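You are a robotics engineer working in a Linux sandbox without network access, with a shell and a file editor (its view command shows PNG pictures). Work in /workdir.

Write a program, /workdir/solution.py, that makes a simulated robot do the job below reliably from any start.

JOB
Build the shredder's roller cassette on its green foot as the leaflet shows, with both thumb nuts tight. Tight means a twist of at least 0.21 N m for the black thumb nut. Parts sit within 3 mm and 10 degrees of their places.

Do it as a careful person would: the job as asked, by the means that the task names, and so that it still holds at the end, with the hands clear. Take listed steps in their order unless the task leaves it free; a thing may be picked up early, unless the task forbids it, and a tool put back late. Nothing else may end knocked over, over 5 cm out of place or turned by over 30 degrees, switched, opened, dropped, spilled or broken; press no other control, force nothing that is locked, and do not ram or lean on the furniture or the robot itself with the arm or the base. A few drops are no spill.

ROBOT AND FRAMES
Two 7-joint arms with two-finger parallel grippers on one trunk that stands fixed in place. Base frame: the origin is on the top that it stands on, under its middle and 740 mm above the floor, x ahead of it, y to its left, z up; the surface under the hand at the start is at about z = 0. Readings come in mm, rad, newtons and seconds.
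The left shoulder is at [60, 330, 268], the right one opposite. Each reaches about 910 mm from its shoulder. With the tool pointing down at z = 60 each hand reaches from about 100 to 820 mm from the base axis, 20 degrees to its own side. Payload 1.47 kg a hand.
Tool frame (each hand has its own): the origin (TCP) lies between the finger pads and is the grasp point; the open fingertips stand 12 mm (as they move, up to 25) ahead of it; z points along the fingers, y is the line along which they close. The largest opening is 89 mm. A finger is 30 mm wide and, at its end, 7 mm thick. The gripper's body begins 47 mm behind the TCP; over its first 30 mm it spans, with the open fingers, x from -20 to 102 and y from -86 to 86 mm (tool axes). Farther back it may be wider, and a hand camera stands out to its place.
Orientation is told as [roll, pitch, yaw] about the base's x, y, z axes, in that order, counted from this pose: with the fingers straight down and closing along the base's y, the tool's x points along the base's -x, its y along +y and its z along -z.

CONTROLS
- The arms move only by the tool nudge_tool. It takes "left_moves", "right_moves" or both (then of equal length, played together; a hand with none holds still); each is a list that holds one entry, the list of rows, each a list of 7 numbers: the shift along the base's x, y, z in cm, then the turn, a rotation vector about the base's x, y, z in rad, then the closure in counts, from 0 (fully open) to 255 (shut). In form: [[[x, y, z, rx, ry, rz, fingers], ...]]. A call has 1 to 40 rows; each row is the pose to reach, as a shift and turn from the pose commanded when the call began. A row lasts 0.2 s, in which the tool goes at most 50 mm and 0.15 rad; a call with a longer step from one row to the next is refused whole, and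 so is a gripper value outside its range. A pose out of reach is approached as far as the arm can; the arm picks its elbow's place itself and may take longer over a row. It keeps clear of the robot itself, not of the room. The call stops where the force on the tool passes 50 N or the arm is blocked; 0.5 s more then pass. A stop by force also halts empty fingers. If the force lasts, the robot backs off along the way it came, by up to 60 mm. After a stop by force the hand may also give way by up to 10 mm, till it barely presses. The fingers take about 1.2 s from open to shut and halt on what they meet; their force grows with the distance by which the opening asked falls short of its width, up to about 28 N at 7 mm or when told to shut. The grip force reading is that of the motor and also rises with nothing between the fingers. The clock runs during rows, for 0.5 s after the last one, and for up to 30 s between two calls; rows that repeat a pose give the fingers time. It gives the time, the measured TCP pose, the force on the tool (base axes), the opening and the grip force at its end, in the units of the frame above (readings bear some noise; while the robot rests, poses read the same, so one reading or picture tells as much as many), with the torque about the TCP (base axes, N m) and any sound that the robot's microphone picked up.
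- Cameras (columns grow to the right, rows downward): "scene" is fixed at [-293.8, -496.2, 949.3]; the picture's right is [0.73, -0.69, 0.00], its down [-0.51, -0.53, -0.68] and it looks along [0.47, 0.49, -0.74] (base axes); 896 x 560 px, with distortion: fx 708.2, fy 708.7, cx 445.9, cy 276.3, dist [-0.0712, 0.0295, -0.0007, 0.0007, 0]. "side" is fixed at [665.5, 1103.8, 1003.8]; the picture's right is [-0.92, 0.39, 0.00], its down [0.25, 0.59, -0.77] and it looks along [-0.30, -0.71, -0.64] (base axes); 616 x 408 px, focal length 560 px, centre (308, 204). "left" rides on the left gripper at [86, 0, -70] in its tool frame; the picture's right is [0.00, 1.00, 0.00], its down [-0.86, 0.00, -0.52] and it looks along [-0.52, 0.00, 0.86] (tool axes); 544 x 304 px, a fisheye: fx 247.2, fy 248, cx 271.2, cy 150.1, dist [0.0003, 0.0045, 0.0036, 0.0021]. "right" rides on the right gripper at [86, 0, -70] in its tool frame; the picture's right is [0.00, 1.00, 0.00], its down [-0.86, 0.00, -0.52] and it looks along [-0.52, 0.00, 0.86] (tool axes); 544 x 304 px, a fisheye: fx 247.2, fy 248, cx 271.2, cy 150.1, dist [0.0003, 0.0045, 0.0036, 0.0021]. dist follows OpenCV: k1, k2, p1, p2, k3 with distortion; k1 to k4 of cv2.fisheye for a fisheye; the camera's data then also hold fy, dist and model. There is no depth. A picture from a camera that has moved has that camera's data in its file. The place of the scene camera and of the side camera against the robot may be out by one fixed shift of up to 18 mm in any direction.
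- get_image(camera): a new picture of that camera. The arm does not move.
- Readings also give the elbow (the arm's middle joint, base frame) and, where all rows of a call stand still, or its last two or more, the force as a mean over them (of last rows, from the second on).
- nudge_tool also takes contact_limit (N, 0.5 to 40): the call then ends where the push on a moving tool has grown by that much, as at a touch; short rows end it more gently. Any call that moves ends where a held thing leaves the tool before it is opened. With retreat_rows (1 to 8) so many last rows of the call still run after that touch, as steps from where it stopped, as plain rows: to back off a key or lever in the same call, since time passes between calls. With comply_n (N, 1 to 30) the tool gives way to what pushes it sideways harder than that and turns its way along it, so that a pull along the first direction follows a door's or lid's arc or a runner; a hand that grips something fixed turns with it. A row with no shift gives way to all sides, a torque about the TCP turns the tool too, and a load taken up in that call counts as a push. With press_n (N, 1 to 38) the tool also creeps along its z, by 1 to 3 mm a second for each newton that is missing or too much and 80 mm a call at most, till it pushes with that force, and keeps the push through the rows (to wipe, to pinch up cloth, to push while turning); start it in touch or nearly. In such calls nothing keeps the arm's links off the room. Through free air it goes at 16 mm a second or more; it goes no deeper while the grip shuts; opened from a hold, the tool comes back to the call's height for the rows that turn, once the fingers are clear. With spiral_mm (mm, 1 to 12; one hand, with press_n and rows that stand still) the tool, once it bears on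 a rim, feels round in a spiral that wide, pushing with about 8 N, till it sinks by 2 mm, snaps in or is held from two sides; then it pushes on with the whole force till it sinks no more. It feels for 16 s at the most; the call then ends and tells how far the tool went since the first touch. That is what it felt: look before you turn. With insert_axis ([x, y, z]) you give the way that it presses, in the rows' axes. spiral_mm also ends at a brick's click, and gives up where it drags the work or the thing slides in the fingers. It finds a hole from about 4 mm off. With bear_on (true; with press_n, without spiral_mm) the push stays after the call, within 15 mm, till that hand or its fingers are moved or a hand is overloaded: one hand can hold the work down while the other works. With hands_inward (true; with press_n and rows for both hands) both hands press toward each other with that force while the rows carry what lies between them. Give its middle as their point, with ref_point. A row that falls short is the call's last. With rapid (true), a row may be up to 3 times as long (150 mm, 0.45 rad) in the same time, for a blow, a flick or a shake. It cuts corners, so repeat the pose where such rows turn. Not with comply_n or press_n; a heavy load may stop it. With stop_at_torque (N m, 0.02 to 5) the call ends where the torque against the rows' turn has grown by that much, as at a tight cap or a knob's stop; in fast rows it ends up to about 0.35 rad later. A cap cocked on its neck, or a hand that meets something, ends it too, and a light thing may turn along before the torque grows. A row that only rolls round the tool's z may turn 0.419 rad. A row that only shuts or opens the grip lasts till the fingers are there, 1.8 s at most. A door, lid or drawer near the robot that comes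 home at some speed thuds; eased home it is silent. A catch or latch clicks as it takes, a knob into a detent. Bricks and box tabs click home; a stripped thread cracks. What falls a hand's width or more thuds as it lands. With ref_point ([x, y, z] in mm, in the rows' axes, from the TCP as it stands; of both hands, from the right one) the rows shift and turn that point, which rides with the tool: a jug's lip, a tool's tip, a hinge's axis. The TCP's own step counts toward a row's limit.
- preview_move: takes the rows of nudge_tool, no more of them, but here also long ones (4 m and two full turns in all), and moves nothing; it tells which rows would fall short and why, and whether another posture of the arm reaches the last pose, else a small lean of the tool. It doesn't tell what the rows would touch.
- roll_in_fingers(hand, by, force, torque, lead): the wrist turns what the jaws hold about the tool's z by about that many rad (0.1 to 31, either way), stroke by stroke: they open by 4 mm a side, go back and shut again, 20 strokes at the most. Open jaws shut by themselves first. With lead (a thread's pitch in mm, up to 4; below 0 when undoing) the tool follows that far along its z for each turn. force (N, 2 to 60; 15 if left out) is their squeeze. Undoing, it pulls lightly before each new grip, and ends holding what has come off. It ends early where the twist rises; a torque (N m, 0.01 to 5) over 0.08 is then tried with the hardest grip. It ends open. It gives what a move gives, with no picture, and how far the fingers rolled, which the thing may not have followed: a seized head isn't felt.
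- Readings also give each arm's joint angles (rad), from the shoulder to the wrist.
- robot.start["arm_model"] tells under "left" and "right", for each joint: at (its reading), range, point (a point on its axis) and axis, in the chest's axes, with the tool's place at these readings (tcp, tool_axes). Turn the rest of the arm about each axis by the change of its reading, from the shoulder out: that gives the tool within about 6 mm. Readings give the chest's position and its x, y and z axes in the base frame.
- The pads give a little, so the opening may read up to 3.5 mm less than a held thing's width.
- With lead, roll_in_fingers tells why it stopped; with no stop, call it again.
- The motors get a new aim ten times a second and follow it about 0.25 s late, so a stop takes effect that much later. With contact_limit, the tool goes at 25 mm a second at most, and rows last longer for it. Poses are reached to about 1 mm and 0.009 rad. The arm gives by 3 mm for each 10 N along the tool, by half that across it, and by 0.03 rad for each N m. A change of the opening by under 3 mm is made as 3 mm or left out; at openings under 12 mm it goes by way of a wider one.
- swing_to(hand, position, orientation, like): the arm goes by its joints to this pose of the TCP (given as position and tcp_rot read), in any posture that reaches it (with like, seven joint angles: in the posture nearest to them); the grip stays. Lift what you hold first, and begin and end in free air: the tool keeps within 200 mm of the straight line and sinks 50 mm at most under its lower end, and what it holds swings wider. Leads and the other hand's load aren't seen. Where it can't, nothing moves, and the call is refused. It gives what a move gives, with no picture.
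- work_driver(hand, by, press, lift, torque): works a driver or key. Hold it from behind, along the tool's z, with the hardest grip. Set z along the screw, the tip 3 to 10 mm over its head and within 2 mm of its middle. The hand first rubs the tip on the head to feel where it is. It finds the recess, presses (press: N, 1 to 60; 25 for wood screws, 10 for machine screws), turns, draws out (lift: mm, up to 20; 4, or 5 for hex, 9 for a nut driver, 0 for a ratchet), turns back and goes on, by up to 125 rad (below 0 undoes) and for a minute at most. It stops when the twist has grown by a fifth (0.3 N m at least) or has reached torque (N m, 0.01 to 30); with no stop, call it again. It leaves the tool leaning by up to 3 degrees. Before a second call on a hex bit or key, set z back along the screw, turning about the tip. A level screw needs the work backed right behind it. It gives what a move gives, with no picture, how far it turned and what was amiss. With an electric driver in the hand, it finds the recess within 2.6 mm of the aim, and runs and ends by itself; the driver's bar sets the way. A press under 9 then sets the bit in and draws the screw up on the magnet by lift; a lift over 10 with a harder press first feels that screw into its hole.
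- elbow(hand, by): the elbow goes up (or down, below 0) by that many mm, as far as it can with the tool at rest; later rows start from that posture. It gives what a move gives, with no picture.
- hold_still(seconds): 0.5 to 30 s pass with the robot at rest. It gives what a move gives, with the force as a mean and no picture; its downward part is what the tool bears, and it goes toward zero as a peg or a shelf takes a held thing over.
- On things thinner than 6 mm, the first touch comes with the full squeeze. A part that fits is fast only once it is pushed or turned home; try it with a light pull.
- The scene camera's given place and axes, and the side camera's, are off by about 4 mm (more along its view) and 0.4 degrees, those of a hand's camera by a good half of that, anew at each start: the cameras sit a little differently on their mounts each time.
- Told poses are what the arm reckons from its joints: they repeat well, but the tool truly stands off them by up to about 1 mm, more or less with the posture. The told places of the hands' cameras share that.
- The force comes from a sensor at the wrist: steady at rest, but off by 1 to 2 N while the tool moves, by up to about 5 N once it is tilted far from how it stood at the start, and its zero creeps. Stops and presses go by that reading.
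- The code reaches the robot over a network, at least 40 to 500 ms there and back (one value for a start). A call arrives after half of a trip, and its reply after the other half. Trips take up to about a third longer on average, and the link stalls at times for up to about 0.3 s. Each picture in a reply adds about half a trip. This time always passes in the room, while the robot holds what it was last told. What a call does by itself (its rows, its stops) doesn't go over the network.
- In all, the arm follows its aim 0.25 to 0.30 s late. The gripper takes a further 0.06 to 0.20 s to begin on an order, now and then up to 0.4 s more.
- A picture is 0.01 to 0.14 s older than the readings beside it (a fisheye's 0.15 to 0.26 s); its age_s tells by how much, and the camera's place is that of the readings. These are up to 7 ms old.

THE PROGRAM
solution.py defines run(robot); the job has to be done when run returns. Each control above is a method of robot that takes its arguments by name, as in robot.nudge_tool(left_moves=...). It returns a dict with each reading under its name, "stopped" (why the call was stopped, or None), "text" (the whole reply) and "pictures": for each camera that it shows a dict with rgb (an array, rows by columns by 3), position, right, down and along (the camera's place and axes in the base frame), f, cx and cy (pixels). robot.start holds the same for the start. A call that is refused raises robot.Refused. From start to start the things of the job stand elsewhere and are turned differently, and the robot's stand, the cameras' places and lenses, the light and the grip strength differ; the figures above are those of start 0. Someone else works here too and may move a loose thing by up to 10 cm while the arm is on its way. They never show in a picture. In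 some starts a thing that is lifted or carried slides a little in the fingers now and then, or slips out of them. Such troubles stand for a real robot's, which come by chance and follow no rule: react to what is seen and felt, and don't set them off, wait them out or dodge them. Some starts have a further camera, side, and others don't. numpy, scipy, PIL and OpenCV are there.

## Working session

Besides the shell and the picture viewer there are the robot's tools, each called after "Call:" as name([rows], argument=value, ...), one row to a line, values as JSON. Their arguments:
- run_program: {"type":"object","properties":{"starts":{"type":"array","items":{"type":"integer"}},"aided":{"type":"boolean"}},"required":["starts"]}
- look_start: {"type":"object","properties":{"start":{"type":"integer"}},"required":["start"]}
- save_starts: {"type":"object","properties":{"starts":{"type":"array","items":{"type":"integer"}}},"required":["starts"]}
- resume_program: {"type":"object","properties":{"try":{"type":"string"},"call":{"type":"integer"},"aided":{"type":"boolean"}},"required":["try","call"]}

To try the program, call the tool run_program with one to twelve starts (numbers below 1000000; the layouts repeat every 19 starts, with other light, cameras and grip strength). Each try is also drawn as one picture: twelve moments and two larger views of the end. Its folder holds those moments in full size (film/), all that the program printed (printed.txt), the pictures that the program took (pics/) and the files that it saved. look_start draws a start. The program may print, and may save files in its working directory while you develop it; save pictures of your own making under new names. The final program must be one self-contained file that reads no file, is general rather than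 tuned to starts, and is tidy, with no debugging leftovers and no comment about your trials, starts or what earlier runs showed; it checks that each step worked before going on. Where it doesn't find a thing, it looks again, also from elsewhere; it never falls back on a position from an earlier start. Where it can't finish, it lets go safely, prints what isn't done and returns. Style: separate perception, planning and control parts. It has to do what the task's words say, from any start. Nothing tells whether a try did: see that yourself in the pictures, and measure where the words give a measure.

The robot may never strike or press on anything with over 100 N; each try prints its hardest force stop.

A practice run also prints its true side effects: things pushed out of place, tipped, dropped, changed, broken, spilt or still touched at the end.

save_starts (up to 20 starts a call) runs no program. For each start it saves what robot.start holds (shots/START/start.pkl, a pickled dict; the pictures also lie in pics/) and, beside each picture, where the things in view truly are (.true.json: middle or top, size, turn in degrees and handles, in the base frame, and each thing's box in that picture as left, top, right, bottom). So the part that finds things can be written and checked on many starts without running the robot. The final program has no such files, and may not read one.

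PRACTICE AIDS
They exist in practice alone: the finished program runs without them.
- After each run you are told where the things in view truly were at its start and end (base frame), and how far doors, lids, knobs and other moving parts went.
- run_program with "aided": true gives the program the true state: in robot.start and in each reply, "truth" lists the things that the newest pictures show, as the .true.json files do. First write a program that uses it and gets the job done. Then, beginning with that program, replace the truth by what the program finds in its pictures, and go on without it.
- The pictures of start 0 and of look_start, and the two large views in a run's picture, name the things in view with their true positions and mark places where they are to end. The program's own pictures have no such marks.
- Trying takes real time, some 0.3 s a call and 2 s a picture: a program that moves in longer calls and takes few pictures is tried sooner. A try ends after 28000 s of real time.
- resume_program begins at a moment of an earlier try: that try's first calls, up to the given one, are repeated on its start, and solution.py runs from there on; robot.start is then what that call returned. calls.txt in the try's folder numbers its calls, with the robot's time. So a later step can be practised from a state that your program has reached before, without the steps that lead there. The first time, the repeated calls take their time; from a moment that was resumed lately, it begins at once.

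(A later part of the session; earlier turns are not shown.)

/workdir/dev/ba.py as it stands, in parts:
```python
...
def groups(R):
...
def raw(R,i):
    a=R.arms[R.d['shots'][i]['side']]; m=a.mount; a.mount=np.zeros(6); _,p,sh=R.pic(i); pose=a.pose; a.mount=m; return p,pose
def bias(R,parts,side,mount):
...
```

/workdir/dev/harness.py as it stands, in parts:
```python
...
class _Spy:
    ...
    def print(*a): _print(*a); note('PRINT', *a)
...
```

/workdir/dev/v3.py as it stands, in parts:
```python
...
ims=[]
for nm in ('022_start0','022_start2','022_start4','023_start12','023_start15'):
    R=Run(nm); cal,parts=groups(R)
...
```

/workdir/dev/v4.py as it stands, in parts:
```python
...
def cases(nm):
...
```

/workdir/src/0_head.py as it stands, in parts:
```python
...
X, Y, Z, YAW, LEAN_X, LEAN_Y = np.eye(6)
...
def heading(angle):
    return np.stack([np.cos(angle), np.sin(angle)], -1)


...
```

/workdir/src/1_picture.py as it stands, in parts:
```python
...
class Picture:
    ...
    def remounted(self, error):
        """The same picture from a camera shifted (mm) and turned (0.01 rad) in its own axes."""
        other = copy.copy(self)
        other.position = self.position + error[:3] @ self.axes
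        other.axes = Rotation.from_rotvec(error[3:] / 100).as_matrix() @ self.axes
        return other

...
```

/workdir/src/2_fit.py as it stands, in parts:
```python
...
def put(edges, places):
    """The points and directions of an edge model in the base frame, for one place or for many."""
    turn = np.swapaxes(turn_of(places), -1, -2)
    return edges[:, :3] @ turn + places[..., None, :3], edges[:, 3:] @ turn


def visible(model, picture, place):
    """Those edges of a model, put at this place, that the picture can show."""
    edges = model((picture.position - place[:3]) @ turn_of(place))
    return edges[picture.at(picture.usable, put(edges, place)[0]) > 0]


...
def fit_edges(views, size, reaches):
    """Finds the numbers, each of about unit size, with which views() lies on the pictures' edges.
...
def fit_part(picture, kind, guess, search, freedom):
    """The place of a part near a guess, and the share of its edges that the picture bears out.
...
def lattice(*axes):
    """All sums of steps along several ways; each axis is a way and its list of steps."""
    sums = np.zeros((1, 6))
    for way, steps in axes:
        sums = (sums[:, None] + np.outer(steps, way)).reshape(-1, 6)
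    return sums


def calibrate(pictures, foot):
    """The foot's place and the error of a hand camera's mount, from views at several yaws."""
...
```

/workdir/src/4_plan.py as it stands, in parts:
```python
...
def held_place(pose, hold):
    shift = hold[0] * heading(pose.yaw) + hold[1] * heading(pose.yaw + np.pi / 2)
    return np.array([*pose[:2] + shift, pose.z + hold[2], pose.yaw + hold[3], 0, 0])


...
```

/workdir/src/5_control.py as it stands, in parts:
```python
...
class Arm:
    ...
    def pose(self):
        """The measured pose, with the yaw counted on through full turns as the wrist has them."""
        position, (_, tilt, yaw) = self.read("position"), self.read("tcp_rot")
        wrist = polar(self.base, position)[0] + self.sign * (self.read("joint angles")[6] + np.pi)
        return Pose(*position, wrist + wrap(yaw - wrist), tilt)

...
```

```bash
cd /workdir/dev && cat > v5.py <<'EOF'
from v4 import *
E={}
for nm,tf in (('022_start0',(330,0)),('022_start2',(280,100))):
    for nm,i,a,p,kind,hold,t,e0,ag0 in cases(nm):
        g=held_place(a.pose,hold*(1,0,1,1)); yaw=a.pose.yaw; F,S=heading(yaw)@[X,Y],heading(yaw+np.pi/2)@[X,Y]; pitch=heading(yaw+np.pi/2)@[LEAN_X,LEAN_Y]
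        q,ag=fit_part(p,kind,g,lattice((F,np.arange(-4,4.1,1)),(Z,np.arange(-9,7.1,1))),np.array([5*F,2*S,5*Z,.1*YAW,.01*pitch]))
        T=np.array(t['centre'][:2])+a.foot[:2]-tf; M=np.array([F[:2],S[:2]])
        E.setdefault((nm,a.side),[]).append([*M@(g[:2]-T),*M@(q[:2]-T),hold[0]])
for k,v in E.items(): print(k,len(v),'prior F,S, measured F,S, holdF: mean',np.mean(v,0),'sd',np.std(v,0))
EOF
python3 v5.py; grep -h "truly, at the end" -r ../runs/022_start2/*.txt | head -1 | cut -c1-300
```

```text
('022_start0', 'left') 10 prior F,S, measured F,S, holdF: mean [-0.61  0.17  0.45 -0.29 -0.36] sd [0.46 0.35 0.28 0.34 0.25]
('022_start0', 'right') 4 prior F,S, measured F,S, holdF: mean [ 0.95 -0.86  1.03 -0.13 -0.34] sd [0.4  0.35 0.41 0.65 0.17]
('022_start2', 'left') 8 prior F,S, measured F,S, holdF: mean [-0.52  0.36  0.28 -0.22 -0.17] sd [0.24 0.32 0.4  0.4  0.37]
('022_start2', 'right') 3 prior F,S, measured F,S, holdF: mean [ 0.21 -0.79  0.98  0.24 -0.26] sd [0.96 0.21 0.84 0.17 0.39]
```

```bash
cd /workdir/dev && cat > v6.py <<'EOF'
from v4 import *
for nm in ('022_start0','022_start2','023_start12','023_start15'):
    R=Run(nm); cal,parts=groups(R)
    for side in cal:
        rs=[raw(R,i) for i in cal[side]]; f,m,ag=calibrate([r[0] for r in rs[:4]],R.arms[side].foot); o=[]
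        for p,pose in rs:
            p=p.remounted(m); e=visible(foot_edges,p,f); fr=np.array([2*X,2*Y,.02*YAW])
            t,a=fit_edges(lambda t:[(p,*put(e,f+t@fr))],3,(2,1.5)); o.append(2*t[:2])
        print(nm,side,np.round(o[:4],1).tolist(),'rest sd',np.std(o[4:],0) if len(o)>4 else '', np.abs(o).max(0))
        if parts: bias(R,parts,side,m)
EOF
python3 v6.py | cut -c1-200
```

```text
022_start0 left [[-0.1, 0.0], [0.1, -0.2], [-0.1, 0.1], [-0.0, -0.1]] rest sd  [0.09 0.19]
022_start0 right [[-0.0, 0.0], [0.2, -0.6], [-0.1, -0.0], [-0.0, 0.1]] rest sd  [0.18 0.55]
022_start2 left [[-0.2, -0.0], [0.4, -0.1], [-0.1, 0.0], [-0.0, -0.0]] rest sd  [0.39 0.09]
022_start2 right [[0.0, -0.0], [-0.1, 0.1], [0.1, 0.0], [0.0, 0.0]] rest sd  [0.11 0.07]
023_start12 left [[-0.1, -0.0], [0.2, 0.2], [-0.2, 0.0], [0.0, -0.0]] rest sd [0.16 0.19] [0.3  0.46]
    ring       fwd,side [0.07 0.07] res 0.17 ag [0.84 0.99 1.   0.79] [0.  3.1 4.5 2.4]
    spacer     fwd,side [ 0.12 -0.08] res 0.11 ag [0.97 0.97 1.   1.  ] 
    bush       fwd,side [0.03 0.06] res 0.15 ag [0.98 1.   0.96 1.  ] 
023_start12 right [[-0.1, 0.1], [0.1, 0.1], [-0.0, -0.1], [-0.0, -0.0]] rest sd [0.2  0.14] [0.34 0.26]
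    spacer     fwd,side [ 0.22 -0.07] res 0.14 ag [0.97 1.   1.   0.98] 
    bush       fwd,side [ 0.02 -0.21] res 0.21 ag [1.   1.   0.98 0.98] 
023_start15 left [[0.0, -0.0], [-0.1, 0.2], [-0.1, -0.1], [0.1, -0.0]] rest sd [0.18 0.29] [0.38 0.81]
    gear       fwd,side [0.21 0.01] res 0.06 ag [0.94 0.97 0.98 0.96] [ 0.  -0.1  0.  -0.1]
    ring       fwd,side [-0.19 -0.01] res 0.21 ag [0.84 1.   1.   0.91] [ 0.   3.2  5.8 -0.6]
    spacer     fwd,side [0.01 0.08] res 0.10 ag [0.98 1.   0.97 0.98] 
    bush       fwd,side [-0.01 -0.08] res 0.10 ag [0.96 1.   0.98 0.93] 
    thumb nut  fwd,side [ 0.03 -0.06] res 0.10 ag [0.9  0.92 0.96 0.96] 
023_start15 right [[-0.0, -0.1], [0.1, -0.0], [-0.1, -0.0], [-0.0, 0.0]] rest sd [0.3  0.23] [0.57 0.71]
    gear       fwd,side [-0.25 -0.02] res 0.29 ag [0.95 1.   1.   1.  ] [ 0.  -0.2 -0.   0. ]
    spacer     fwd,side [0.62 0.01] res 0.09 ag [0.95 1.   1.   0.97] 
    gear cover fwd,side [-0.62 -0.05] res 0.58 ag [0.67 0.77 0.8  0.73] 
```

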